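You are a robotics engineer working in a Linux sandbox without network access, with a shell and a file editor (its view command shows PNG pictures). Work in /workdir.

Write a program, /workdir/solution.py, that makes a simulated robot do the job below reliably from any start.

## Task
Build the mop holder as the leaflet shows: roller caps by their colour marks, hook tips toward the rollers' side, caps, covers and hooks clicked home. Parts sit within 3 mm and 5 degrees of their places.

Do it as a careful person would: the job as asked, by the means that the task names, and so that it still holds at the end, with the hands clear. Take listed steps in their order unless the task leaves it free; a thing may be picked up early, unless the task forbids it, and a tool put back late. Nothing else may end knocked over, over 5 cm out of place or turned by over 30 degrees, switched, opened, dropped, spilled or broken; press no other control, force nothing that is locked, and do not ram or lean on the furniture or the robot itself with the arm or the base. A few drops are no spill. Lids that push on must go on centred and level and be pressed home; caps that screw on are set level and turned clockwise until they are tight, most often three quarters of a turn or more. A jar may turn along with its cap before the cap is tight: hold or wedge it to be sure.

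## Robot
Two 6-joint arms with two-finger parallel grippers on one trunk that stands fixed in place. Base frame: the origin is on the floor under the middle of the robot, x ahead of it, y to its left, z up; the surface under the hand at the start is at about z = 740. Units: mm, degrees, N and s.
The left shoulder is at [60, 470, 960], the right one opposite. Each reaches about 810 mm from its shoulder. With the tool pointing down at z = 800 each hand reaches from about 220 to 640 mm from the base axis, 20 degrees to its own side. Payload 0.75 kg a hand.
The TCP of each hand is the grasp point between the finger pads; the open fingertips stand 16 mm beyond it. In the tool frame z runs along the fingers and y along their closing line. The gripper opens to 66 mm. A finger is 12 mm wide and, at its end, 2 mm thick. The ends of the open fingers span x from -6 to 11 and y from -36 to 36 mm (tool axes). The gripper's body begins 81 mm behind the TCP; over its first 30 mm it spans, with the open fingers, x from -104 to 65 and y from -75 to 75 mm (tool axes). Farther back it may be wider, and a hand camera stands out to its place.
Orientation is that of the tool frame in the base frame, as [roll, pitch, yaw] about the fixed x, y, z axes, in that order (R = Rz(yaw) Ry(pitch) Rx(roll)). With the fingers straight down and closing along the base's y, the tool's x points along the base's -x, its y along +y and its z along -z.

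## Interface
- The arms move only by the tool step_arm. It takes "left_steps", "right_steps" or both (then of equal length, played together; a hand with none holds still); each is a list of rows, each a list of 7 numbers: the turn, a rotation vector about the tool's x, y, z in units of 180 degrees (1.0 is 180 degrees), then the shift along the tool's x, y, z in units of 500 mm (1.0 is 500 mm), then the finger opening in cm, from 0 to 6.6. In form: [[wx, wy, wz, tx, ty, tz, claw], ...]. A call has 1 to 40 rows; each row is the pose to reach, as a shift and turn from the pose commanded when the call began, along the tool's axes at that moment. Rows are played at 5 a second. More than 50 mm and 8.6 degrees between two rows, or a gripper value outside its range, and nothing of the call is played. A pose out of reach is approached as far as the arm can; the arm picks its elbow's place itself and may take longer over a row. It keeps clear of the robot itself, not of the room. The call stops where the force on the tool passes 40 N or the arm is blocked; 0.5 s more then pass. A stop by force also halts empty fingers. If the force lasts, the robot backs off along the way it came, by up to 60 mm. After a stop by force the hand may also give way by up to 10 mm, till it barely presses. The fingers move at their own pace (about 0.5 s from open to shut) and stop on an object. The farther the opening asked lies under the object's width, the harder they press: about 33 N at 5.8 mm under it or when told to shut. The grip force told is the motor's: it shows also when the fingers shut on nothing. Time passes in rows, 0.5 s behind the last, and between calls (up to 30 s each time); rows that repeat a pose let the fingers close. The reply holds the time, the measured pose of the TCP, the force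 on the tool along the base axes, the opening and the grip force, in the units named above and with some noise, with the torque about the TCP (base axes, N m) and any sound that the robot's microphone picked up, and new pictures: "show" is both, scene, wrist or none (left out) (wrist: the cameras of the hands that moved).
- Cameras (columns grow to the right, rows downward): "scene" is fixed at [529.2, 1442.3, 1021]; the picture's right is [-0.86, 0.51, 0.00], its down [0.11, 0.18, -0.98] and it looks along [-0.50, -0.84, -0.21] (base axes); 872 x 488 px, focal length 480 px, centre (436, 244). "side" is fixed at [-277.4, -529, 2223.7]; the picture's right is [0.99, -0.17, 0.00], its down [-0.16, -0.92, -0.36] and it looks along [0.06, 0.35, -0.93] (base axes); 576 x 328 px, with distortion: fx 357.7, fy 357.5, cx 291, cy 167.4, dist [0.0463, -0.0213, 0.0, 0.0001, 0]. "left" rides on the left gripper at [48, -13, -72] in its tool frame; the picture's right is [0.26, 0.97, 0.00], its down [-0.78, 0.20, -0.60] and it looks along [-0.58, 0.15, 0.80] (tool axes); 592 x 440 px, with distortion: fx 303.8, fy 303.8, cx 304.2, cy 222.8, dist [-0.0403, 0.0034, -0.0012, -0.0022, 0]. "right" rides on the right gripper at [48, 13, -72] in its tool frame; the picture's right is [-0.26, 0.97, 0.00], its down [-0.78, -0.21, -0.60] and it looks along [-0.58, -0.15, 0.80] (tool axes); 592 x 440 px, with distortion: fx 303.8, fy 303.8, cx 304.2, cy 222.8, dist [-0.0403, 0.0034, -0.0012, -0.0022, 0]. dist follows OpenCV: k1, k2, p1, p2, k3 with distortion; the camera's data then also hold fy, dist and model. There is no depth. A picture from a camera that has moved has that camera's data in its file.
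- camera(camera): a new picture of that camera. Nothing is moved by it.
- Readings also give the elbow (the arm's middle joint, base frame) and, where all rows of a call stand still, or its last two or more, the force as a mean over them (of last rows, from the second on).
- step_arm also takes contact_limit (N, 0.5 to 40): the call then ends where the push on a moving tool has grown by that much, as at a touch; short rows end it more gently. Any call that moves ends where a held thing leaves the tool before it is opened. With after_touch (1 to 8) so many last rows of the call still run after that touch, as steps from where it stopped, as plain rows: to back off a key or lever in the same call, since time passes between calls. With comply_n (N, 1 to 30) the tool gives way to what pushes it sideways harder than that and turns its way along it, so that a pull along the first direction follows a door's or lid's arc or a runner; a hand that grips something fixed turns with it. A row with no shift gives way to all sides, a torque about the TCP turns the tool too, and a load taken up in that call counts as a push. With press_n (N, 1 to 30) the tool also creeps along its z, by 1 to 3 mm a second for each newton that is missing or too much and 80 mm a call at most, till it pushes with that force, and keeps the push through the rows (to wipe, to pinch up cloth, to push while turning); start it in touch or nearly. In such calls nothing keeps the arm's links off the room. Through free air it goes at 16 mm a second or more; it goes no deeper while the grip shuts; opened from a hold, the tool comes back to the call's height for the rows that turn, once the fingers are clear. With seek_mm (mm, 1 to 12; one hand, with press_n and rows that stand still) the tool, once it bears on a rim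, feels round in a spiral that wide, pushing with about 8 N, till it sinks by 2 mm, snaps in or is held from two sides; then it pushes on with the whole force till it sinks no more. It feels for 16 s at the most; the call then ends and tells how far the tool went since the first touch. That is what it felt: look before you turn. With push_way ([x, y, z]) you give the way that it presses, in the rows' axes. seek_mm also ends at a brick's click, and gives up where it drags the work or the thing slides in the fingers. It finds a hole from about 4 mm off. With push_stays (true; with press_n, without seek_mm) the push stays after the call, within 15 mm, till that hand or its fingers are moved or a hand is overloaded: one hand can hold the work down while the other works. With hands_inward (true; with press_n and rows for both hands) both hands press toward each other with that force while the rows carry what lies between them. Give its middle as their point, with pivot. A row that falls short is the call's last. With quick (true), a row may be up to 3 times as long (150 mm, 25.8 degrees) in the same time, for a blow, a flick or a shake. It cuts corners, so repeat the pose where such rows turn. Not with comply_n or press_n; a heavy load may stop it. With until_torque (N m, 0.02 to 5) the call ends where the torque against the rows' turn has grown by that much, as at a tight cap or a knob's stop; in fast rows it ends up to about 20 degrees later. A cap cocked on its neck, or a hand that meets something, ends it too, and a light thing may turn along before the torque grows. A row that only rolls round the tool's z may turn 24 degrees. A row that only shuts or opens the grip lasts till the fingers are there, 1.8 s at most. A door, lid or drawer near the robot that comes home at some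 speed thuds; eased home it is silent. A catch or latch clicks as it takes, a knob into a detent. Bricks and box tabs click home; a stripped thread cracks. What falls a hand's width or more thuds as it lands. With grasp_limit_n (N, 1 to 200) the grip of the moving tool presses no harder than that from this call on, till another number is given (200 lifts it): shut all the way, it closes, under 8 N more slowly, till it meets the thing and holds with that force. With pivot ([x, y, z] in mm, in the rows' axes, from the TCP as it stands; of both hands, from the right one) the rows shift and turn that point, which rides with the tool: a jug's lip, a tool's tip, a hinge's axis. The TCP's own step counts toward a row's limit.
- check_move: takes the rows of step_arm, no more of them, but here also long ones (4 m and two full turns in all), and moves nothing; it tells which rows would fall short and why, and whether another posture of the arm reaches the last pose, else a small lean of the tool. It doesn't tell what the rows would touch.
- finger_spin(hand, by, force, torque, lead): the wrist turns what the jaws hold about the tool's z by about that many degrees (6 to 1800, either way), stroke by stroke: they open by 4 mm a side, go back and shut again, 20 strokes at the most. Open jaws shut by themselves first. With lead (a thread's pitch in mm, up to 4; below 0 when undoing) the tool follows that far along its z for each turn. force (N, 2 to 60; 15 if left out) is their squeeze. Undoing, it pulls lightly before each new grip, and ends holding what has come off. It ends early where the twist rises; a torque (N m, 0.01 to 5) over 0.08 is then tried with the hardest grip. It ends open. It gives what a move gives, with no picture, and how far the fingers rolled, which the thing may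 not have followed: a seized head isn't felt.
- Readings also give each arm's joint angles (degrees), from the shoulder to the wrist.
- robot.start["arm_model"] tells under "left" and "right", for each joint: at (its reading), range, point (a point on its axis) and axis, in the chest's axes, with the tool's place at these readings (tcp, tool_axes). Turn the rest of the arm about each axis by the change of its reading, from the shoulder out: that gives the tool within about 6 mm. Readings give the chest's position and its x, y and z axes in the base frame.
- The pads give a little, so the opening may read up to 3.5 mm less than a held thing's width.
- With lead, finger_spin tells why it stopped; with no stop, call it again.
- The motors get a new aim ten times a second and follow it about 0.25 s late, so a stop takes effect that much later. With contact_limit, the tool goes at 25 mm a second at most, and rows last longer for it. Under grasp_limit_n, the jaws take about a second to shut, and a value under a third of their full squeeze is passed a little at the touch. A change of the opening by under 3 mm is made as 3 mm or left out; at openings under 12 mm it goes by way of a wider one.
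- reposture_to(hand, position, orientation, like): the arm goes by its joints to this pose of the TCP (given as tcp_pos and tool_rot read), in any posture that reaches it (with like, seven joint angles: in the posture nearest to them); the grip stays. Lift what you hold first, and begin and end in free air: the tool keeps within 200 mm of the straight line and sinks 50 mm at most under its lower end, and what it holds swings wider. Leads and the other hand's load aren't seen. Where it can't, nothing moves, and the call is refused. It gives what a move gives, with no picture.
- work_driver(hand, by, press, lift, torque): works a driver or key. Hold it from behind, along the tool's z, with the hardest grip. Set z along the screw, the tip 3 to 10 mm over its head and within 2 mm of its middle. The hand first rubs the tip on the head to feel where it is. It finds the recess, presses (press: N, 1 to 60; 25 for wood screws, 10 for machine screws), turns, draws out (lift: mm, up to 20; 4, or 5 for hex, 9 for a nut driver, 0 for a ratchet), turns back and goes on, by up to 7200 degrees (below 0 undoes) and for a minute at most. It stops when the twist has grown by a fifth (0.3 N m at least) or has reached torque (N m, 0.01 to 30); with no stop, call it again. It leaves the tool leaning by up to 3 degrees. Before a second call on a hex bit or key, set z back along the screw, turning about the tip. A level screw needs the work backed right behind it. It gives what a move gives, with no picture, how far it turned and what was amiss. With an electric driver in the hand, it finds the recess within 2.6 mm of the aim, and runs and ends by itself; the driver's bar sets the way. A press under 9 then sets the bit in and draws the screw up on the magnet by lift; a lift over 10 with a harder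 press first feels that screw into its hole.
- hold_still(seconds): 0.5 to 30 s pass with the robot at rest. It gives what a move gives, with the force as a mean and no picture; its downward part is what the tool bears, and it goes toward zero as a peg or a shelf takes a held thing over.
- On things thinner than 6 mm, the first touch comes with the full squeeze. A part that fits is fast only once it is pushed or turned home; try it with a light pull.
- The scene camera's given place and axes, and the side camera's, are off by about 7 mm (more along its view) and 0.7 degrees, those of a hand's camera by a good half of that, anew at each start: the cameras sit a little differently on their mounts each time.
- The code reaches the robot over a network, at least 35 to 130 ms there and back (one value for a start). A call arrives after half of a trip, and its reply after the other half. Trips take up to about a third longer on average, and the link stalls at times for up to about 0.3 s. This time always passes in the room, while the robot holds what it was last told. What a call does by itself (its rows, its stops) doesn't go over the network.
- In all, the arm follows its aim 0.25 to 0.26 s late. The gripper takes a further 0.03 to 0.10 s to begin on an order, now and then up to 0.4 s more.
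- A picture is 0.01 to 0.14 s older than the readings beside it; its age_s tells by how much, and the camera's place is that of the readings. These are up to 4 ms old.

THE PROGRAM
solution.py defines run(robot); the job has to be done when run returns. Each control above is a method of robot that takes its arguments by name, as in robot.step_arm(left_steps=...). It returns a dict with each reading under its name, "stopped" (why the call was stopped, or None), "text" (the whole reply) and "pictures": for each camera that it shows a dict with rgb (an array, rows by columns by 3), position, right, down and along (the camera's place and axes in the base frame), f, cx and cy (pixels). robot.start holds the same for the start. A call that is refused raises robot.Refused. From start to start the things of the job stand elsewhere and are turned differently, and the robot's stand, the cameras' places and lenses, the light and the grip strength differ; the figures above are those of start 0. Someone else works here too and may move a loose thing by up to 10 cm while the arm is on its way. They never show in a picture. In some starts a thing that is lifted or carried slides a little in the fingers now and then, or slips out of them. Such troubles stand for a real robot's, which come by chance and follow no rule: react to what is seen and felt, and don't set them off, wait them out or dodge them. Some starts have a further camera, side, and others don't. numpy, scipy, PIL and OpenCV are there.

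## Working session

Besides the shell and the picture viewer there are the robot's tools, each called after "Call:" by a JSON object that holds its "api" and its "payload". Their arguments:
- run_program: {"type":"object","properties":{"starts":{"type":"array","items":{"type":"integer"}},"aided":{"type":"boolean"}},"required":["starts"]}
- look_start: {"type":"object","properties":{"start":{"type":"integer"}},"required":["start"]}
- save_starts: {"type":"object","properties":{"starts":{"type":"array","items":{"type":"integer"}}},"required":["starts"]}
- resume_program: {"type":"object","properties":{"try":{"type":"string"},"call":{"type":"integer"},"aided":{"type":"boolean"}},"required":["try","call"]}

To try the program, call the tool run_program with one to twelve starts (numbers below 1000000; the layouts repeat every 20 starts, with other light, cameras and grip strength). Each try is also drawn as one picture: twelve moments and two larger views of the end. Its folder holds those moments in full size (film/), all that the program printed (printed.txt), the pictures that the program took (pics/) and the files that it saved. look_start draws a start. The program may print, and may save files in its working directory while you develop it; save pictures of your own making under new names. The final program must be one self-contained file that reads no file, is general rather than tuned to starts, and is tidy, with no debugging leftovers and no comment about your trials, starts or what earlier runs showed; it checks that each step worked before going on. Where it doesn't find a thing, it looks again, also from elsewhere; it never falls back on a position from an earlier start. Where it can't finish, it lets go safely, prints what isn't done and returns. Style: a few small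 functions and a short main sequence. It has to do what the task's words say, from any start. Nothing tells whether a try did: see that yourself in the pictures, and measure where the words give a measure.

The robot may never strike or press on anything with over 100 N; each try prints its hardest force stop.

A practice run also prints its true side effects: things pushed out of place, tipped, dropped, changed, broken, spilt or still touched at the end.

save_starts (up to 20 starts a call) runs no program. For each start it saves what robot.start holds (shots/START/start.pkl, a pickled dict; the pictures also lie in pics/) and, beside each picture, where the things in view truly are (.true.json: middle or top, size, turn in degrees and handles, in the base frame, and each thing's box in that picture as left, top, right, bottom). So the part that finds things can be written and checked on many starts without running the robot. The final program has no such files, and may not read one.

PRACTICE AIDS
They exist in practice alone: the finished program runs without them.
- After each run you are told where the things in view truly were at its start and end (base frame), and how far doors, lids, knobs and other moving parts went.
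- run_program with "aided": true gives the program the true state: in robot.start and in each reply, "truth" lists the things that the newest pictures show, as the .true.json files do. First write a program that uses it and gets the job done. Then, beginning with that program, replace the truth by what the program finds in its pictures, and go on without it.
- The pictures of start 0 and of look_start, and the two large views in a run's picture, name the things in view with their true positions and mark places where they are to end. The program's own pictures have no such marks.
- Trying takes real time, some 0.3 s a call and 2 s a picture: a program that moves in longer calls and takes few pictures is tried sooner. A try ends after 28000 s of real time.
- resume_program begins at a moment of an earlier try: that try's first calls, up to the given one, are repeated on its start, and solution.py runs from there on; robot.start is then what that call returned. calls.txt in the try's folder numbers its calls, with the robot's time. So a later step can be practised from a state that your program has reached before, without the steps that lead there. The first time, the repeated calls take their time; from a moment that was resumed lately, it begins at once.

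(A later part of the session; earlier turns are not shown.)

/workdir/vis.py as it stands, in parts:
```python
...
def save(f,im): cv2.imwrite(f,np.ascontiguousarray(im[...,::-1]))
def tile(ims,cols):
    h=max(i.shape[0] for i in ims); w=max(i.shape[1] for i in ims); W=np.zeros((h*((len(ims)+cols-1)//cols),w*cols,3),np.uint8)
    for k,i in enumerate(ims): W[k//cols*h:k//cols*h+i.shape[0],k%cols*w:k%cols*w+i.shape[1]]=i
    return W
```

```bash
cd /workdir && cat core.py
```

```text
import cv2
import numpy as np
from numpy.linalg import inv, norm
from scipy.spatial.transform import Rotation

# ---------------------------------------------------------------- geometry

TABLE, TRAY_FLOOR, PLATE_TOP = 740.0, 744.0, 752.0


def frame(rot=np.eye(3), pos=(0, 0, 0)):
    m = np.eye(4)
    m[:3, :3], m[:3, 3] = rot, pos
    return m


def shift(x, y, z):
    return frame(pos=(x, y, z))


def turn(axis, degrees):
    c, s = np.cos(np.radians(degrees)), np.sin(np.radians(degrees))
    i, j = (axis + 1) % 3, (axis + 2) % 3
    m = np.eye(4)
    m[i, i], m[i, j], m[j, i], m[j, j] = c, -s, s, c
    return m


def flat(x, y, z, yaw=0.0):
    return shift(x, y, z) @ turn(2, yaw)


def yaw_of(m):
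    return np.degrees(np.arctan2(m[1, 0], m[0, 0]))


def wrap(degrees):
    return (degrees + 180) % 360 - 180


def twist(x):
    """The frame for a shift (mm) and a rotation vector (degrees)."""
    return frame(cv2.Rodrigues(np.radians(x[3:]))[0], x[:3])


def untwist(m):
    return np.r_[m[:3, 3], Rotation.from_matrix(m[:3, :3]).as_rotvec(degrees=True)]


def apply(m, points):
    return np.asarray(points, float) @ m[:3, :3].T + m[:3, 3]


def spread(*sigmas):
    return np.diag(np.square(sigmas, dtype=float))


# ---------------------------------------------------------------- shapes
# A shape is a list of convex solids, each a look and its corner points.

LOOKS = dict(white=(.33, .34, .33), dark=(-.33, -.34, -.33), red=(1, -.5, -.5), green=(-.7, 1, -.3),
             blue=(-.8, -.2, 1), lime=(.4, .6, -1))


def lathe(u, v, *rings):
    a = np.linspace(0, 2 * np.pi, 28, endpoint=False)
    return np.vstack([np.c_[u + r * np.cos(a), v + r * np.sin(a), np.full(len(a), z)] for r, z in rings])


def block(u, v, *layers):
    return np.array([(u + i * a / 2, v + j * b / 2, z) for a, b, z in layers for i in (-1, 1) for j in (-1, 1)])


def moved(m, shape):
    return [(look, apply(m, points)) for look, points in shape]


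AXLES = [(u, 12) for u in (-140, -90, -25, 25, 90, 140)]
STUDS = [(u, -28) for u in (-172.5, -57.5, 57.5, 172.5)]
BOSSES = [(-205, 12), (205, 12)]
CRADLE = (57.5, 24)
MARKS = dict(red=(-115, -28), blue=(0, -28), green=(115, -28))
PLATE = ([(colour, block(*at, (36, 8, .1))) for colour, at in MARKS.items()]
         + [('white', block(0, 41.15, (390, 2, .1)))]
         + [('white', lathe(*at, (5.05, 0), (5.05, 23.9), (4.6, 24.4))) for at in AXLES]
         + [('white', lathe(*at, (3.55, 24.4), (3.55, 32.3), (2.85, 33))) for at in AXLES]
         + [('white', block(*at, (9.7, 9.7, 0), (9.7, 9.7, 9.5), (8.7, 8.7, 10))) for at in STUDS]
         + [('white', lathe(*at, (6, 0), (6, 7), (5.5, 7.5))) for at in BOSSES]
         + [('dark', block(CRADLE[0] + u, CRADLE[1] + v, (a, b, 0), (a, b, 4))) for s in (-1, 1)
            for u, v, a, b in ((17.6 * s, 0, 2, 17.2), (14 * s, 7.6, 9, 2), (14 * s, -7.6, 9, 2))])



def stem():
    """The hook's bent stem, as short tubes between rings."""
    bends = [shift(0, 4.2, 30.5) @ turn(0, -angle) @ shift(0, -7.1, 0) for angle in (0, 36, 71.5)]
    rings = [apply(m, lathe(0, 0, (3.05, 0))) for m in [shift(0, -2.9, 14), *bends, bends[-1] @ shift(0, 0, 10.8)]]
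    return [('dark', np.vstack(pair)) for pair in zip(rings, rings[1:])]


SHAPES = dict(
    roller=[('dark', lathe(0, 0, (13.87, 0), (13.87, 23.7)))],
    level=[('lime', block(0, 0, (31.6, 11.7, 0), (31.6, 11.7, 14.3)))],
    hook=[('dark', block(0, 0, (20, 20, 0), (20.9, 20.9, .8), (20.9, 20.9, 14.3), (20, 20, 15.1)))] + stem(),
    cover=[('white', lathe(0, 0, (14.05, 10.9), (9.8, 13.8), (4.2, 16))), (None, lathe(0, 0, (14, 0), (14, 10.9)))],
    **{colour: [(colour, lathe(0, 0, (10.4, 0), (10.85, 1), (10.85, 13.2), (9.6, 15.2)))] for colour in MARKS})

PAD_X, TIP_Z = 3.7, 17.0
FINGER = np.array([(8.7, .1, 17.1), (-1.3, .1, 17.1), (8.7, 1.9, 17.1), (-1.3, 1.9, 17.1),
                   (20, 4.4, -30), (-17.5, 4.4, -30), (18.3, 21.7, -30), (-17.5, 21.7, -30)])
KNUCKLE = np.array([(x, y, z) for x, z in ((19, -30), (33, -42), (36, -55), (-20, -30), (-20, -50))
                    for y in (3, 22)])


def fingers(opening, solid=FINGER):
    return [('dark', (solid + [0, opening / 2, 0]) * [1, side, 1]) for side in (-1, 1)]


# ---------------------------------------------------------------- pictures

class View:
    """One picture of a hand's camera."""

    def __init__(self, picture):
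        self.rgb = picture['rgb']
        self.smooth = cv2.GaussianBlur(self.rgb.astype(np.float32), (0, 0), .7)
        self.f, self.centre = picture['f'], np.array([picture['cx'], picture['cy']])
        self.dist = np.array(picture.get('dist', np.zeros(5)))
        self.size = np.array(self.rgb.shape[1::-1])
        self.hidden = np.zeros(self.rgb.shape[:2], bool)

    def pixels(self, n):
        x, y = n[..., 0], n[..., 1]
        k1, k2, p1, p2 = self.dist[:4]
        r = x * x + y * y
        k = 1 + k1 * r + k2 * r * r
        return np.stack([x * k + 2 * p1 * x * y + p2 * (r + 2 * x * x),
                         y * k + p1 * (r + 2 * y * y) + 2 * p2 * x * y], -1) * self.f + self.centre

    def project(self, points):
        return self.pixels(np.clip(points[..., :2] / np.maximum(points[..., 2:], 1), -2.5, 2.5))

    def ray(self, uv):
        n = aim = (np.asarray(uv, float) - self.centre) / self.f
        for _ in range(5):
            n = n + aim - (self.pixels(n) - self.centre) / self.f
        return np.concatenate([n, np.ones_like(n[..., :1])], -1)

    def cover(self, pose, shape, margin=0):
        """The pixels that a shape takes up, given its pose in the camera's frame."""
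        mask = np.zeros(self.hidden.shape, np.uint8)
        for _, points in shape:
            rim = self.rim(pose, points, 8)
            if rim is not None and len(rim[0]) > 2:
                polygon = [np.round(rim[1]).astype(np.int32)]
                cv2.fillPoly(mask, polygon, 1)
                if margin:
                    cv2.polylines(mask, polygon, True, 1, 2 * margin)
        return mask > 0

    def rim(self, pose, points, step):
        """Samples of a convex solid's outline: its points, their pixels and outward normals."""
        seen = apply(pose, points)
        if seen[:, 2].min() < 3:
            return None
        n = seen[:, :2] / seen[:, 2:]
        if (n.min(0) > (1.15, .85)).any() or (n.max(0) < (-1.15, -.85)).any():
            return None
        a = cv2.convexHull(n.astype(np.float32), returnPoints=False)[:, 0]
        b = np.roll(a, -1)
        edge = n[b] - n[a]
        length = norm(edge, axis=1) + 1e-9
        ends = np.r_[0, np.cumsum(length)]
        s = np.arange(step / 2, ends[-1] * self.f, step) / self.f
        k = np.searchsorted(ends, s) - 1
        t = ((s - ends[k]) / length[k])[:, None]
        a, b = a[k], b[k]
        w = t / seen[b, 2:] / (t / seen[b, 2:] + (1 - t) / seen[a, 2:])
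        return (points[a] * (1 - w) + points[b] * w, self.pixels(np.clip(n[a] + edge[k] * t, -1.3, 1.3)),
                edge[k, ::-1] * [1, -1] / length[k, None])

    def outline(self, pose, shape, hidden, step=4):
        """The outline samples of a shape that can be seen, with the colour weights of their edges."""
        rims = [(look, rim) for look, points in shape
                if (rim := self.rim(pose, points, step)) is not None and len(rim[0]) > 2]
        out = [(np.zeros((0, 3)), np.zeros((0, 2)), np.zeros((0, 2)), np.zeros((0, 3)))]
        owners = np.zeros(hidden.shape, np.uint8)
        polygons = [[np.round(rim[1]).astype(np.int32)] for _, rim in rims]
        first, last = owners, owners.copy()
        for k in range(len(rims)):
            cv2.fillPoly(last, polygons[k], k + 1)
            cv2.fillPoly(first, polygons[-1 - k], len(rims) - k)
        for k, (look, (points, uv, normal)) in enumerate(rims):
            if look is None:
                continue
            ok = (uv > 3).all(1) & (uv < self.size - 4).all(1)
            for reach in (0, 2):
                x, y = np.clip(np.round(uv + reach * normal).astype(int), 0, self.size - 1).T
                ok &= ~hidden[y, x] & ((last[y, x] == 0) | (last[y, x] == k + 1) & (first[y, x] == k + 1))
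            out.append((points[ok], uv[ok], normal[ok], np.tile(LOOKS[look], (ok.sum(), 1))))
        return [np.concatenate(column) for column in zip(*out)]

    def edges(self, uv, normal, weights, reach):
        """For each sample, how far outward the best edge lies and how strong it is."""
        s = np.arange(-reach - 1, reach + 1.01, .5)
        at = (uv[:, None] + normal[:, None] * s[None, :, None]).astype(np.float32)
        line = cv2.remap(self.smooth, at[..., 0], at[..., 1], cv2.INTER_LINEAR, borderMode=cv2.BORDER_REPLICATE)
        line = np.einsum('ijk,ik->ij', line, weights)
        fall, s = line[:, :-2] - line[:, 2:], s[1:-1]
        k = np.argmax((fall * np.exp(-.5 * (s / reach) ** 2))[:, 1:-1], 1) + 1
        a, b, c = (fall[np.arange(len(k)), k + i] for i in (-1, 0, 1))
        return s[k] + .5 * np.clip(.5 * (a - c) / np.minimum(a - 2 * b + c, -1e-3), -1, 1), b

    def fit(self, pose, shape, cov, reaches=(12, 8, 5, 3, 2), hidden=None, step=4):
        """Draws a shape's outline onto the picture's edges, from a pose known as well as cov says."""
        hidden = self.hidden if hidden is None else hidden
        fit, prior = Fit(pose), inv(cov)
        for reach in reaches:
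            points, uv, normal, weights = self.outline(fit.pose, shape, hidden, step)
            if len(uv) < 8:
                return Fit(pose)
            gap, strength = self.edges(uv, normal, weights, reach)
            seen = apply(fit.pose, points)
            slope = np.c_[normal, -(normal * seen[:, :2]).sum(1) / seen[:, 2]] * self.f / seen[:, 2:]
            slope = slope @ fit.pose[:3, :3]
            jac = np.c_[slope, np.radians(np.cross(points, slope))]
            so_far, x = untwist(inv(pose) @ fit.pose), np.zeros(6)
            for width in reach * np.array([1, .7, .5, .35, .3, .3]):
                trust = np.clip(strength / 5, 0, 1) ** 2 / (1 + ((gap - jac @ x) / width) ** 2) ** 2
                fit.info = jac.T @ (jac * trust[:, None])
                x = np.linalg.solve(fit.info + prior, jac.T @ (trust * gap) - prior @ so_far)
            fit.pose = fit.pose @ twist(x)
            good = (strength > 2.5) & (abs(gap - jac @ x) < 1.2)
            fit.hits, fit.share = good.sum(), good.mean()
            fit.dbg = (uv, normal, gap - jac @ x, strength, good)
        return fit


class Fit:
    """A fitted pose, the information on it, and the number and share of outline samples that met an edge."""

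    def __init__(self, pose):
        self.pose, self.info, self.hits, self.share = pose, np.zeros((6, 6)), 0, 0.0


# ---------------------------------------------------------------- kinematics

SHOULDERS = dict(left=np.array([60, 470, 960.]), right=np.array([60, -470, 960.]))
JOINT_AXES = (2, 1, 1, 2, 1, 2)
LINKS = [shift(0, 0, 0), shift(59.5, 0, 300), shift(0, 0, 200), shift(0, 0, 100), shift(0, 0, 199.8), shift(0, 0, 0)]
STIFFNESS = np.array([3.6, 3.6, 3.6, 2.3, 2.3, 1])
LOWEST, HIGHEST = np.array([-120, -60, 30, -120, 15, -170]), np.array([120, 67, 165, 120, 120, 170])


def forward(side, q):
    m = shift(*SHOULDERS[side])
    for axis, angle, link in zip(JOINT_AXES, q, LINKS):
        m = m @ turn(axis, angle) @ link
    return m


def inverse(side, m):
    wrist = m[:3, 3] - 199.8 * m[:3, 2] - SHOULDERS[side]
    upper, crank = np.hypot(59.5, 300), np.arctan2(59.5, 300)
    bend = np.arccos(np.clip((wrist @ wrist - upper ** 2 - 300 ** 2) / (600 * upper), -1, 1))
    lift = np.arctan2(norm(wrist[:2]), wrist[2]) - np.arctan2(300 * np.sin(bend), upper + 300 * np.cos(bend))
    q = np.degrees([np.arctan2(wrist[1], wrist[0]), lift - crank, bend + crank])
    w = (turn(2, q[0]) @ turn(1, q[1] + q[2]))[:3, :3].T @ m[:3, :3]
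    return np.r_[q, np.degrees([np.arctan2(w[1, 2], w[0, 2]), np.arccos(np.clip(w[2, 2], -1, 1)),
                                np.arctan2(w[2, 1], -w[2, 0])])]


def hand_at(point, yaw, lean=0.0):
    """The hand's pose with the middle of its fingertips at a point; it leans toward the heading yaw."""
    return flat(*point, yaw) @ turn(1, 180 - lean) @ shift(-PAD_X, 0, -TIP_Z)


def jacobian(side, q):
    """The TCP's shift (mm) and turn (degrees) for a degree of each joint."""
    m = forward(side, q)
    steps = np.array([untwist(inv(m) @ forward(side, q + .01 * unit)) / .01 for unit in np.eye(6)])
    return (steps.reshape(6, 2, 3) @ m[:3, :3].T).reshape(6, 6).T


def dead_band(q):
    """How far each joint rests beyond its command after a rising and after a falling move."""
    reach = 306 * np.sin(np.radians(q[1] + 11.2)) + 300 * np.sin(np.radians(q[1] + q[2]))
    return (np.array([-.15, reach / 1150, -.15, -.15, -.15, -.2]),
            np.array([.15, .63 + reach / 240, .55, .15, .25, .2]))


def between(a, b, step=20):
    """Poses along the straight way from a to b, without a."""
    way = untwist(inv(a) @ b)
    n = int(max(norm(way[:3]) / step, norm(way[3:]) / 7)) + 1
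    return [a @ twist(way * k / n) for k in range(1, n + 1)]


class Arm:
    """One arm, moved in true coordinates: its joint errors, camera mount and friction are allowed for."""

    ERRORS = [1, 1, 1, 2, 2, 2] + [.2, .2, .2, .5, .5, .3] + [.7, .7, .7, .3, .3, .3] + [2]

    def __init__(self, robot, side):
        self.robot, self.side, self.claw = robot, side, 66.0
        self.errors = np.zeros(len(self.ERRORS))
        self.note(robot.start)
        self.command, self.bias = self.read.copy(), np.zeros(6)
        picture = robot.start['pictures'][side]
        given = frame(np.c_[picture['right'], picture['down'], picture['along']], picture['position'])
        self.mount = twist(untwist(inv(self.read) @ given))

    def note(self, reply):
        self.reply, self.width = reply, reply[self.side + '_gripper_width']
        rot = Rotation.from_euler('xyz', reply[self.side + '_tool_rot'], degrees=True)
        self.read = frame(rot.as_matrix(), reply[self.side + '_tcp_pos'])
        self.q = inverse(self.side, self.read)

    def joint_errors(self, q, errors):
        return errors[:6] + errors[6:12] * np.sin(np.radians(q - [0, 35, 80, 0, 60, 0]))

    def pose(self, q=None, errors=None):
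        """Where the hand truly is at these joint readings."""
        q, errors = self.q if q is None else q, self.errors if errors is None else errors
        return shift(0, 0, errors[18]) @ forward(self.side, q + self.joint_errors(q, errors)) @ twist(errors[12:18])

    def joints(self, pose):
        """The joint readings at which the hand truly has this pose."""
        true = inverse(self.side, shift(0, 0, -self.errors[18]) @ pose @ inv(twist(self.errors[12:18])))
        return true - self.joint_errors(true - self.errors[:6], self.errors)

    def play(self, commands, claw=None, **options):
        """Sends commanded poses as rows, forty to a call."""
        self.claw = self.claw if claw is None else float(np.clip(claw, 0, 66))
        poses = []
        for command in commands:
            poses += between((poses or [self.command])[-1], command, 46)
        for k in range(0, len(poses), 40):
            steps = [untwist(inv(self.command) @ pose) for pose in poses[k:k + 40]]
            rows = [[*(s[3:] / 180), *(s[:3] / 500), self.claw / 10] for s in steps]
            self.note(self.robot.step_arm(**{self.side + '_steps': rows}, **options))
            self.command = poses[k:k + 40][-1]
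            if self.reply['stopped']:
                self.command = self.read.copy()
                return False
        return True

    def resync(self):
        """Gives the arm an absolute command, so that the steps that follow start from a known one."""
        self.command = forward(self.side, self.q - np.mean(dead_band(self.q), 0) - self.bias)
        angles = Rotation.from_matrix(self.command[:3, :3]).as_euler('xyz', degrees=True)
        self.note(self.robot.reposture_to(hand=self.side, position=self.command[:3, 3].tolist(),
                                          orientation=angles.tolist(), like=self.reply[self.side + '_joint angles']))

    def room(self, pose):
        """By how many degrees the joints stay within their useful range at this pose."""
        q = self.joints(pose)
        return min((q - LOWEST).min(), (HIGHEST - q).min())

    def follow(self, path, claw=None, **options):
        """Leads the joints along a path of readings, each commanded to the edge of its dead band."""
        commands, last, sense = [], self.q, np.zeros(6)
        lag = self.q - inverse(self.side, self.command) - self.bias
        for q in path:
            rising, falling = dead_band(q)
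            moves = abs(q - last) > .015
            sense = np.where(moves, np.sign(q - last), sense)
            lag = np.where(sense > 0, rising, np.where(sense < 0, falling, lag))
            commands.append(forward(self.side, q - lag - self.bias))
            last = np.where(moves, q, last)
        before = self.q
        if not self.play(commands, claw, **options):
            return False
        went = (sense != 0) & (abs(self.q - before) > .15)
        self.bias = np.clip(self.bias + went * .5 * np.clip(self.q - path[-1], -1, 1), -2, 2)
        return True

    def glide(self, goal, step=20, claw=None, **options):
        """Moves the hand along a straight line."""
        return self.follow([self.joints(pose) for pose in between(self.pose(), goal, step)], claw, **options)

    def swing(self, goal, claw=None):
        """Moves the hand by its joints, for long ways through free air."""
        assert self.room(goal) > 0, ('reach', goal, self.joints(goal))
        end = self.joints(goal)
        way = end - self.q
        n = int(max(norm(goal[:3, 3] - self.pose()[:3, 3]) / 38, norm(way[3:] - [0, 0, way[0]]) / 6.5, 1)) + 1
        return self.follow([self.q + way * k / n for k in range(1, n + 1)] + [end], claw)

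    def settle(self, goal, side=.4, height=1.5, angle=.8, point=(PAD_X, 0, TIP_Z), tries=8):
        """Corrects the hand till the given point of it and its attitude are within these limits."""
        def miss(q):
            pose = self.pose(q)
            rot = Rotation.from_matrix(goal[:3, :3] @ pose[:3, :3].T).as_rotvec(degrees=True)
            return np.r_[apply(goal, point) - apply(pose, point), rot] / [side, side, height, angle, angle, angle]
        for n in range(tries):
            e = miss(self.q)
            if max(norm(e[:2]), abs(e[2]), norm(e[3:])) < 1:
                self.n = n
                return True
            jac = np.array([(e - miss(self.q + .01 * unit)) / .01 for unit in np.eye(6)]).T
            step = np.linalg.solve(jac.T @ jac + np.diag([3, 3, 1, .1, .1, .1]) * min(1, 4 / norm(e) ** 2), jac.T @ e)
            self.follow([self.q + step / max(1, abs(step).max() / 3)])
        self.n = tries
        return False

    def push(self, goal, force, rows=4):
        """Commands a pose and, beyond it, the give of each joint under a downward force at the fingertips."""
        q = self.joints(goal)
        arm = goal[:3, :3] @ [PAD_X, 0, TIP_Z]
        jac = jacobian(self.side, q)
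        torque = -force * (np.degrees(jac[2]) + np.cross(jac[3:].T, arm)[:, 2]) / 1000
        rising, falling = dead_band(q)
        lag = (rising + falling) / 2 + (rising - falling) / 2 * np.clip(torque * 3, -1, 1)
        start, end = inverse(self.side, self.command), q - lag - self.bias + torque / STIFFNESS
        return self.play([forward(self.side, start + (end - start) * min(k / rows, 1)) for k in range(1, rows + 2)])

    def grip(self, opening):
        self.play([self.command] * 2, opening)
        return self.width

    def look(self):
        reply = self.robot.camera(camera=self.side)
        self.last_camera_reply = reply
        return self.view(reply['pictures'][self.side])

    def view(self, picture):
        view = View(picture)
        view.q, view.arm, view.opening = self.q, self, self.width
        view.hidden = view.cover(inv(self.mount), fingers(self.width) + fingers(self.width, KNUCKLE), 4)
        return view

    def camera(self, view, errors=None):
        return self.pose(view.q, errors) @ self.mount

    def find_mount(self, view):
        """Finds the camera's place on the hand from the outline of the open fingertips."""
        hand = inv(self.mount)
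        far = np.ones(view.hidden.shape, np.uint8)
        for tip in view.project(apply(hand, [(PAD_X, y * view.opening / 2, TIP_Z) for y in (-1, 1)])):
            cv2.circle(far, tuple(tip.astype(int)), 120, 0, -1)
        fit = view.fit(hand, fingers(view.opening), spread(5, 5, 5, .15, .15, .15),
                       (36, 36, 28, 20, 14, 9, 6, 4, 3, 2), far > 0, 3)
        self.mount_fit = fit
        if fit.share > .75:
            self.mount = inv(fit.pose)
        return fit.share > .75


class Bench:
    """What is known of the plate's place and, from every sight of it, of both arms' errors."""

    def __init__(self, robot):
        self.arms = [Arm(robot, side) for side in SHOULDERS]
        self.state = np.zeros(2 * len(Arm.ERRORS) + 3)
        self.cov = spread(*Arm.ERRORS, *Arm.ERRORS, 50, 50, 10)
        self.placed = []

    def plate(self, state=None):
        x, y, yaw = (self.state if state is None else state)[-3:]
        return flat(x, y, PLATE_TOP, yaw)

    def errors_of(self, arm, state):
        return np.split(state[:-3], 2)[self.arms.index(arm)]

    def doubt_plate(self, mm, place=None):
        if place is not None:
            self.state[-3:] = place
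        self.cov[-3:, -3:] += spread(mm, mm, mm / 4)

    def fit_plate(self, view, state, reaches, hidden=None):
        def expected(s):
            return inv(view.arm.camera(view, self.errors_of(view.arm, s))) @ self.plate(s)
        pose = expected(state)
        jac = np.array([untwist(inv(pose) @ expected(state + .01 * unit)) / .01 for unit in np.eye(len(state))]).T
        cov = jac @ self.cov @ jac.T + spread(.3, .3, .3, .08, .08, .08)
        fit = view.fit(pose, PLATE + self.placed, cov, reaches, hidden)
        gain = self.cov @ jac.T @ inv(cov)
        fit.innov = untwist(inv(pose) @ fit.pose)
        fit.state = state + gain @ fit.innov
        fit.cov = self.cov - gain @ (cov - inv(inv(cov) + fit.info / 2)) @ gain.T
        return fit

    def accept(self, fit):
        self.state, self.cov = fit.state, (fit.cov + fit.cov.T) / 2
        for arm in self.arms:
            arm.errors = self.errors_of(arm, self.state)
```

```bash
cd /workdir && cat dbg.py vis.py shapefit.py && ls . runs shots/0 shots/0/pics
```

```text
import pickle, time, numpy as np, cv2
from vis import *
np.set_printoptions(precision=2,suppress=True,linewidth=170)
class Rec:
    """wraps the robot and records every call"""
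    def __init__(s,robot): s.r=robot; s.start=robot.start; s.Refused=robot.Refused; s.log=[robot.start]
    def __getattr__(s,n):
        def f(**kw):
            r=getattr(s.r,n)(**kw); r['call']=(n,kw); s.log.append(r); return r
        return f
def drawfit(v,fit,s=2,box=None,o=None):
    if o is None: o=cv2.resize(v.rgb,None,fx=s,fy=s,interpolation=cv2.INTER_CUBIC)
    if hasattr(fit,'dbg'):
        for p,g in zip(fit.dbg[0],fit.dbg[4]): cv2.circle(o,tuple(np.round((p+.5)*s-.5).astype(int)),1,(255,255,0) if g else (255,0,255),-1)
    if box: o=o[box[1]*s:box[3]*s,box[0]*s:box[2]*s]
    return o
def pack(v):
    return dict(rgb=v.rgb,f=v.f,cx=v.centre[0],cy=v.centre[1],dist=v.dist,q=v.q,side=v.arm.side,opening=v.opening,mount=v.arm.mount.copy(),cam=v.arm.camera(v))
import cv2, numpy as np
def grid(im,s=3,box=None,step=20):
    x0,y0,x1,y1=box or (0,0,im.shape[1],im.shape[0])
    o=cv2.resize(np.ascontiguousarray(im[y0:y1,x0:x1]),None,fx=s,fy=s,interpolation=cv2.INTER_CUBIC)
    for x in range((x0+step-1)//step*step,x1,step):
        for y in range((y0+step-1)//step*step,y1,step):
            cv2.circle(o,(int((x-x0+.5)*s),int((y-y0+.5)*s)),1,(255,255,0),-1)
        cv2.putText(o,str(x),(int((x-x0)*s)-10,12),0,.4,(255,0,255),1)
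    for y in range((y0+step-1)//step*step,y1,step): cv2.putText(o,str(y),(0,int((y-y0)*s)+5),0,.4,(255,0,255),1)
    return o
def save(f,im): cv2.imwrite(f,np.ascontiguousarray(im[...,::-1]))
def tile(ims,cols):
    h=max(i.shape[0] for i in ims); w=max(i.shape[1] for i in ims); W=np.zeros((h*((len(ims)+cols-1)//cols),w*cols,3),np.uint8)
    for k,i in enumerate(ims): W[k//cols*h:k//cols*h+i.shape[0],k%cols*w:k%cols*w+i.shape[1]]=i
    return W
import pickle,sys
from core import *
from dbg import *
from scipy.optimize import least_squares
def mk(s):
    v=View(s); v.cam=s['cam']; v.q=s['q']; v.opening=s['opening']
    v.hidden=v.cover(inv(s['mount']),fingers(s['opening'])+fingers(s['opening'],KNUCKLE),4); return v
def get(run,*tags): return [mk(s) for t,s in pickle.load(open(f'runs/{run}/log.pkl','rb'))[1] if t in tags]
def sdist(v,pose,shape,pts):
    best=np.full(len(pts),1e9)
    for _,P in shape:
        uv=v.project(apply(pose,P)); h=uv[cv2.convexHull(uv.astype(np.float32),returnPoints=False)[:,0]]
        e=np.roll(h,-1,0)-h; L=norm(e,axis=1); ok=L>1e-3; h,e,L=h[ok],e[ok],L[ok]; n=e[:,::-1]*[1,-1]/L[:,None]
        best=np.minimum(best,((pts[:,None]-h[None])*n[None]).sum(2).max(1))
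    return best
def multifit(objs,shape_of,p0,ps,reaches=(8,5,3,2,2),pv=.4):
    """objs: list of (views, posefn, x0). per view image shift prior pv px"""
    p=np.array(p0,float); xs=[np.array(o[2],float) for o in objs]
    for reach in reaches:
        T=[]
        for k,(vs,pf,_) in enumerate(objs):
            for v in vs:
                pose=inv(v.cam)@pf(xs[k],p); pts,uv,n,w=v.outline(pose,shape_of(p),v.hidden,3)
                if len(uv)<20: continue
                g,s=v.edges(uv,n,w,reach); ok=s>2.5
                if ok.sum()>15: T.append((k,v,(uv+n*g[:,None])[ok]))
        sizes=np.cumsum([len(p)]+[len(x) for x in xs])
        def res(z):
            pp,*rest=np.split(z,sizes); sh=rest[-1].reshape(-1,2); S=shape_of(pp)
            return np.concatenate([sdist(v,inv(v.cam)@objs[k][1](rest[k],pp),S,t+sh[i]) for i,(k,v,t) in enumerate(T)]+[(pp-p0)/ps,sh.ravel()/pv])
        r=least_squares(res,np.r_[p,np.concatenate(xs),np.zeros(2*len(T))],loss='cauchy',f_scale=max(.5,reach/4),max_nfev=12,diff_step=None,x_scale=1.)
        p,*rest=np.split(r.x,sizes); xs=rest[:-1]
        print(reach,len(T),np.median(abs(r.fun)),p,xs,flush=True)
    return p,xs
def show(objs,shape_of,p,xs,f,r=60,k=3,cols=5,mx=15):
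    ims=[]
    for (vs,pf,_),x in zip(objs,xs):
        for v in vs:
            pose=inv(v.cam)@pf(x,p); pts,uv,n,w=v.outline(pose,shape_of(p),v.hidden,3)
            if len(uv)<20: continue
            o=cv2.resize((255*(v.rgb/255.)**.6).astype(np.uint8),None,fx=k,fy=k,interpolation=cv2.INTER_CUBIC)
            for u in uv: cv2.circle(o,tuple(np.round((u+.5)*k-.5).astype(int)),1,(255,255,0),-1)
            c=uv.mean(0); x0=int(np.clip(c[0]-r,0,592-2*r)); y0=int(np.clip(c[1]-r,0,440-2*r))
            ims.append(o[y0*k:(y0+2*r)*k,x0*k:(x0+2*r)*k])
    st=max(1,len(ims)//mx); save(f,tile(ims[::st][:mx],cols))
def ground(v,uv,z):
    d=v.cam[:3,:3]@v.ray(uv); return v.cam[:3,3]+d*(z-v.cam[2,3])/d[2]
.:
__pycache__
ba0.py
ba1.pkl
ba1.py
core.py
dbg.py
dev.py
edge.py
fing.py
k0.py
kin1.py
mont.py
pics
runs
shapefit.py
shots
solution.py
start0
t1.py
t2.out
t2.py
t3.py
t4.py
tab.py
v
vis.py

runs:
002_start1
003_start0
004_start0
005_start0
006_start1
006_start2
006_start3
007_start1
008_start0
008_start11
009_start0
010_start0
011_start2
012_start2
013_start2
014_start2

shots/0:
pics
start.pkl

shots/0/pics:
000_left.json
000_left.png
000_left.true.json
000_right.json
000_right.png
000_right.true.json
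000_scene.json
000_scene.png
000_scene.true.json
000_side.json
000_side.png
000_side.true.json
```

```bash
cd /workdir && cat runs/010_start0/solution.py
```

```text
import sys; sys.path.insert(0,'/workdir')
from core import *
from dbg import *
WID=dict(roller=28,level=12,hook=21,cover=28,red=22,blue=22,green=22)
GZ=dict(roller=9,level=5.5,hook=4,cover=3,red=4,blue=4,green=4)
def run(robot):
    robot=Rec(robot); B=Bench(robot); L,R=B.arms; shots=[]; ims=[]
    tr=robot.start['truth']; P=tr[0]; B.doubt_plate(0,[*P['centre'][:2],P['yaw']]); px,py=P['centre'][:2]
    for a in (L,R):
        print(a.find_mount(a.view(robot.start['pictures'][a.side])),a.mount_fit.share,a.mount[:3,3]); a.resync()
    def rec(a,tag):
        r=a.reply; print('  ',tag,apply(inv(B.plate())@a.pose(),(PAD_X,0,TIP_Z)),'F',r[a.side+'_force'],'w',a.width,r[a.side+'_finger_force'],r['stopped'],r['clock'],{k:v for k,v in r.items() if k not in robot.start and k not in('call','text') and 'mean' not in k and 'allow' not in k})
    def plate(a,v,hid=None,reach=(30,24,18,12,8,5,3,2,2)):
        f=B.fit_plate(v,B.state,reach,hid); print(a.side,'plate',f.hits,'%.2f'%f.share,f.innov,f.state[-3:])
        if f.share>.6: B.accept(f)
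        return f
    def calib(a,sg):
        for p,yaw,lean in (((400,180,900),0,-10),((380,140,850),-40,10),((430,160,830),40,-5),((440,170,830),-90,0)):
            a.swing(hand_at((p[0],py+sg*p[1],p[2]),sg*yaw,lean)); plate(a,a.look())
    def refit(a,kind,pose,tag,reach=(16,10,6,3,2),cov=spread(3,3,1.5,.3,.3,3)):
        v=a.look(); cam=a.camera(v); f=v.fit(inv(cam)@pose,SHAPES[kind],cov,reach,step=3); shots.append((tag,pack(v))); ims.append(drawfit(v,f,1))
        new=cam@f.pose; print('  ',tag,f.hits,'%.2f'%f.share,new[:3,3],yaw_of(new)); return new
    def do(a,kind,pose,gyaw,seat,top,forces):
        print(kind)
        grasp=hand_at((0,0,GZ[kind]),gyaw)
        a.swing(shift(0,0,110)@pose@grasp,66); a.glide(shift(0,0,45)@pose@grasp)
        pose=refit(a,kind,pose,'hover'); pose=flat(*pose[:3,3],yaw_of(pose))
        a.glide(shift(0,0,30)@pose@grasp,claw=WID[kind]+16); a.glide(pose@grasp,8); a.settle(pose@grasp,.7,1,1.5)
        pose=refit(a,kind,pose,'down',(8,5,3,2),spread(1,1,1,.3,.3,2))
        a.grip(0); rec(a,'grip'); held=inv(a.pose())@pose; print('   held',untwist(inv(grasp)@inv(held)))
        pose=refit(a,kind,a.pose()@held,'shut',(8,5,3,2),spread(1,1,1,.3,.3,2)); held=inv(a.pose())@pose; print('   held',untwist(inv(grasp)@inv(held)))
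        a.glide(shift(0,0,70)@a.pose()); 
        goal=lambda z: B.plate()@shift(0,0,z)@seat@inv(held)
        a.swing(goal(70)); a.glide(goal(top+6),8); a.settle(goal(top+6),.7)
        pose=refit(a,kind,a.pose()@held,'carried',(8,5,3,2),spread(1,1,1,.3,.3,2)); print('   held',untwist(inv(grasp)@inv(inv(a.pose())@pose)))
        v=a.view(dict(shots[-1][1])); f=plate(a,v,v.hidden|v.cover(inv(a.mount)@held,SHAPES[kind],4),(6,4,3,2)); ims[-1]=drawfit(v,f,1,o=ims[-1])
        print('   settle',a.settle(goal(top+2),.3,1),a.n); rec(a,'above'); print('   want',apply(inv(B.plate())@goal(0),(PAD_X,0,TIP_Z)))
        a.glide(goal(-.5),2.5); rec(a,'in')
        for F in forces:
            z=(inv(B.plate()@seat)@a.pose()@held)[2,3]
            a.push(goal(z),F); rec(a,'push%d'%F)
        v=a.look(); ims.append(v.rgb); shots.append(('pushed',pack(v)))
        a.push(a.pose(),0); rec(a,'relax'); a.grip(WID[kind]+10); a.glide(shift(0,0,55)@a.pose(),10)
        B.placed+=moved(seat,SHAPES[kind]); v=a.look(); f=plate(a,v,None,(6,4,3,2)); ims.append(drawfit(v,f,1)); shots.append(('after',pack(v)))
    R.swing(hand_at((300,-380,950),0)); calib(L,1)
    do(L,'roller',flat(287.5,227,744,0),0,flat(-140,12,0,90),33,(4,))
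    do(L,'red',flat(426.5,327,744,0),0,flat(-140,12,24.2,90),9,(4,10,18,26))
    L.swing(hand_at((300,380,950),0)); calib(R,-1)
    do(R,'hook',flat(368,-376,744,0),-90,flat(172.5,-28,0,0),10,(4,10,18,26)) if 0 else None
    do(R,'cover',flat(464,-371,744,0),0,flat(205,12,0,90),7.5,(4,10,18,26))
    do(R,'level',flat(445,-527,740,-4),0,flat(57.5,24,0,180),4,(4,))
    save('sheet.png',tile(ims,6))
    pickle.dump((robot.log,shots,B.state),open('log.pkl','wb'))
```

View /workdir/start0/pics/000_scene.png

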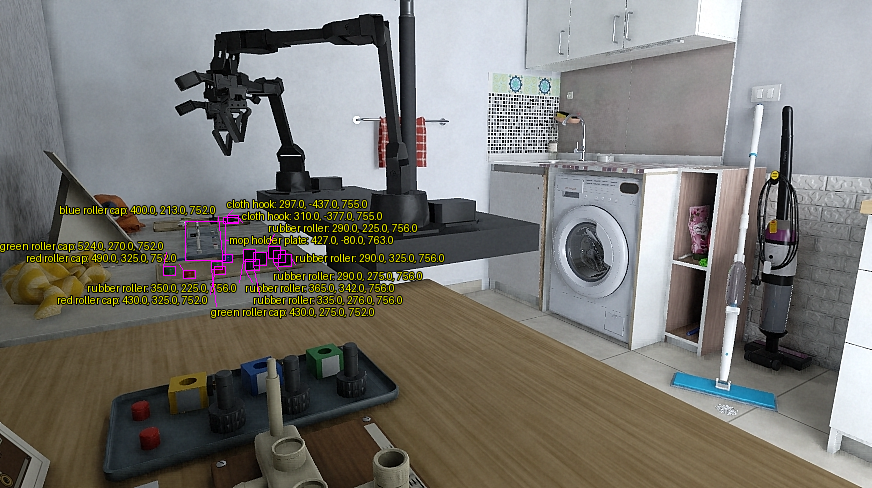

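```bash
cd /workdir && cat > /tmp/m.py <<'E'
import sys; sys.path.insert(0,'/workdir')
import pickle
from vis import *
ims=[]
for s in (0,3,7,12):
    st=pickle.load(open(f'shots/{s}/start.pkl','rb'))
    print(s,list(st['pictures']),st['left_tcp_pos'],st['right_tcp_pos'])
    for c in ('left','right','scene'):
        im=st['pictures'][c]['rgb']
        ims.append(cv2.resize(im,(592,int(im.shape[0]*592/im.shape[1])),interpolation=cv2.INTER_AREA))
save('v/a.png',tile(ims,3))
for s in range(20):
    st=pickle.load(open(f'shots/{s}/start.pkl','rb'))
    print(s,list(st['pictures']),st['left_tcp_pos'],st['left_tool_rot'],st['right_tcp_pos'],st['right_tool_rot'])
E
python3 /tmp/m.py
```

```text
0 ['scene', 'right', 'left', 'side'] [354.1, 222.6, 1041.6] [347.0, -69.1, 1003.1]
3 ['scene', 'right', 'left', 'side'] [349.4, 230.2, 1045.5] [388.6, -153.2, 980.1]
7 ['scene', 'right', 'left', 'side'] [418.1, 373.8, 1068.1] [288.3, -31.1, 1050.7]
12 ['scene', 'right', 'left', 'side'] [408.0, 408.1, 1010.9] [289.0, 12.6, 950.6]
0 ['scene', 'right', 'left', 'side'] [354.1, 222.6, 1041.6] [179.6, -0.5, 180.0] [347.0, -69.1, 1003.1] [-179.4, -0.4, -179.9]
1 ['scene', 'right', 'left', 'side'] [380.7, 328.4, 1022.5] [179.7, -0.6, 180.0] [287.9, -27.4, 952.4] [-179.3, -0.4, -179.9]
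2 ['scene', 'right', 'left', 'side'] [310.4, 172.0, 1060.1] [179.4, -0.4, -180.0] [328.8, -131.6, 1020.0] [-179.5, -0.2, -179.8]
3 ['scene', 'right', 'left', 'side'] [349.4, 230.2, 1045.5] [179.6, -0.4, 179.9] [388.6, -153.2, 980.1] [-179.6, -0.5, 180.0]
4 ['scene', 'right', 'left', 'side'] [464.6, 321.6, 978.5] [179.7, -0.7, 179.9] [285.1, -53.7, 1029.6] [-179.3, -0.4, -179.9]
5 ['scene', 'right', 'left', 'side'] [384.8, 232.3, 1018.7] [179.8, -0.5, -180.0] [281.6, -68.7, 952.0] [-179.4, -0.4, -179.8]
6 ['scene', 'right', 'left', 'side'] [332.2, 333.8, 1083.6] [179.8, -0.4, -180.0] [289.5, -8.5, 1011.0] [-179.3, -0.4, -179.8]
7 ['scene', 'right', 'left', 'side'] [418.1, 373.8, 1068.1] [179.8, -0.7, 180.0] [288.3, -31.1, 1050.7] [-179.4, -0.3, -180.0]
8 ['scene', 'right', 'left', 'side'] [342.3, 301.5, 1051.1] [179.7, -0.4, 179.9] [288.0, -25.7, 951.9] [-179.3, -0.4, -179.9]
9 ['scene', 'right', 'left', 'side'] [396.8, 199.2, 973.6] [179.5, -0.6, 180.0] [336.6, -109.1, 951.6] [-179.5, -0.4, -179.8]
10 ['scene', 'right', 'left', 'side'] [375.8, 290.2, 1009.1] [179.7, -0.6, -180.0] [351.5, -43.3, 1026.7] [-179.4, -0.4, -179.9]
11 ['scene', 'right', 'left', 'side'] [327.7, 307.5, 1063.7] [179.7, -0.4, 180.0] [351.3, -42.3, 995.0] [-179.5, -0.5, -179.8]
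12 ['scene', 'right', 'left', 'side'] [408.0, 408.1, 1010.9] [179.8, -0.6, 179.9] [289.0, 12.6, 950.6] [-179.2, -0.3, -179.9]
13 ['scene', 'right', 'left', 'side'] [347.1, 234.1, 1082.3] [179.6, -0.4, -180.0] [278.1, -81.2, 952.6] [-179.5, -0.2, -179.9]
14 ['scene', 'right', 'left', 'side'] [454.1, 301.4, 1014.2] [179.7, -0.6, -179.9] [344.2, -81.6, 990.0] [-179.4, -0.4, -179.9]
15 ['scene', 'right', 'left', 'side'] [377.8, 179.2, 982.3] [179.6, -0.5, 180.0] [329.6, -129.5, 988.8] [-179.4, -0.4, -179.9]
16 ['scene', 'right', 'left', 'side'] [417.3, 273.0, 988.3] [179.7, -0.5, 179.9] [337.0, -107.5, 975.3] [-179.5, -0.5, -179.9]
17 ['scene', 'right', 'left', 'side'] [362.7, 207.8, 982.3] [179.7, -0.4, -179.9] [266.9, -113.4, 1077.7] [-179.4, -0.4, 180.0]
18 ['scene', 'right', 'left', 'side'] [325.3, 263.3, 1074.9] [179.6, -0.3, 179.9] [341.1, -93.1, 972.8] [-179.3, -0.4, 180.0]
19 ['scene', 'right', 'left', 'side'] [359.8, 212.9, 1026.0] [179.6, -0.5, 179.9] [346.0, -73.9, 1003.9] [-179.3, -0.4, -180.0]
```

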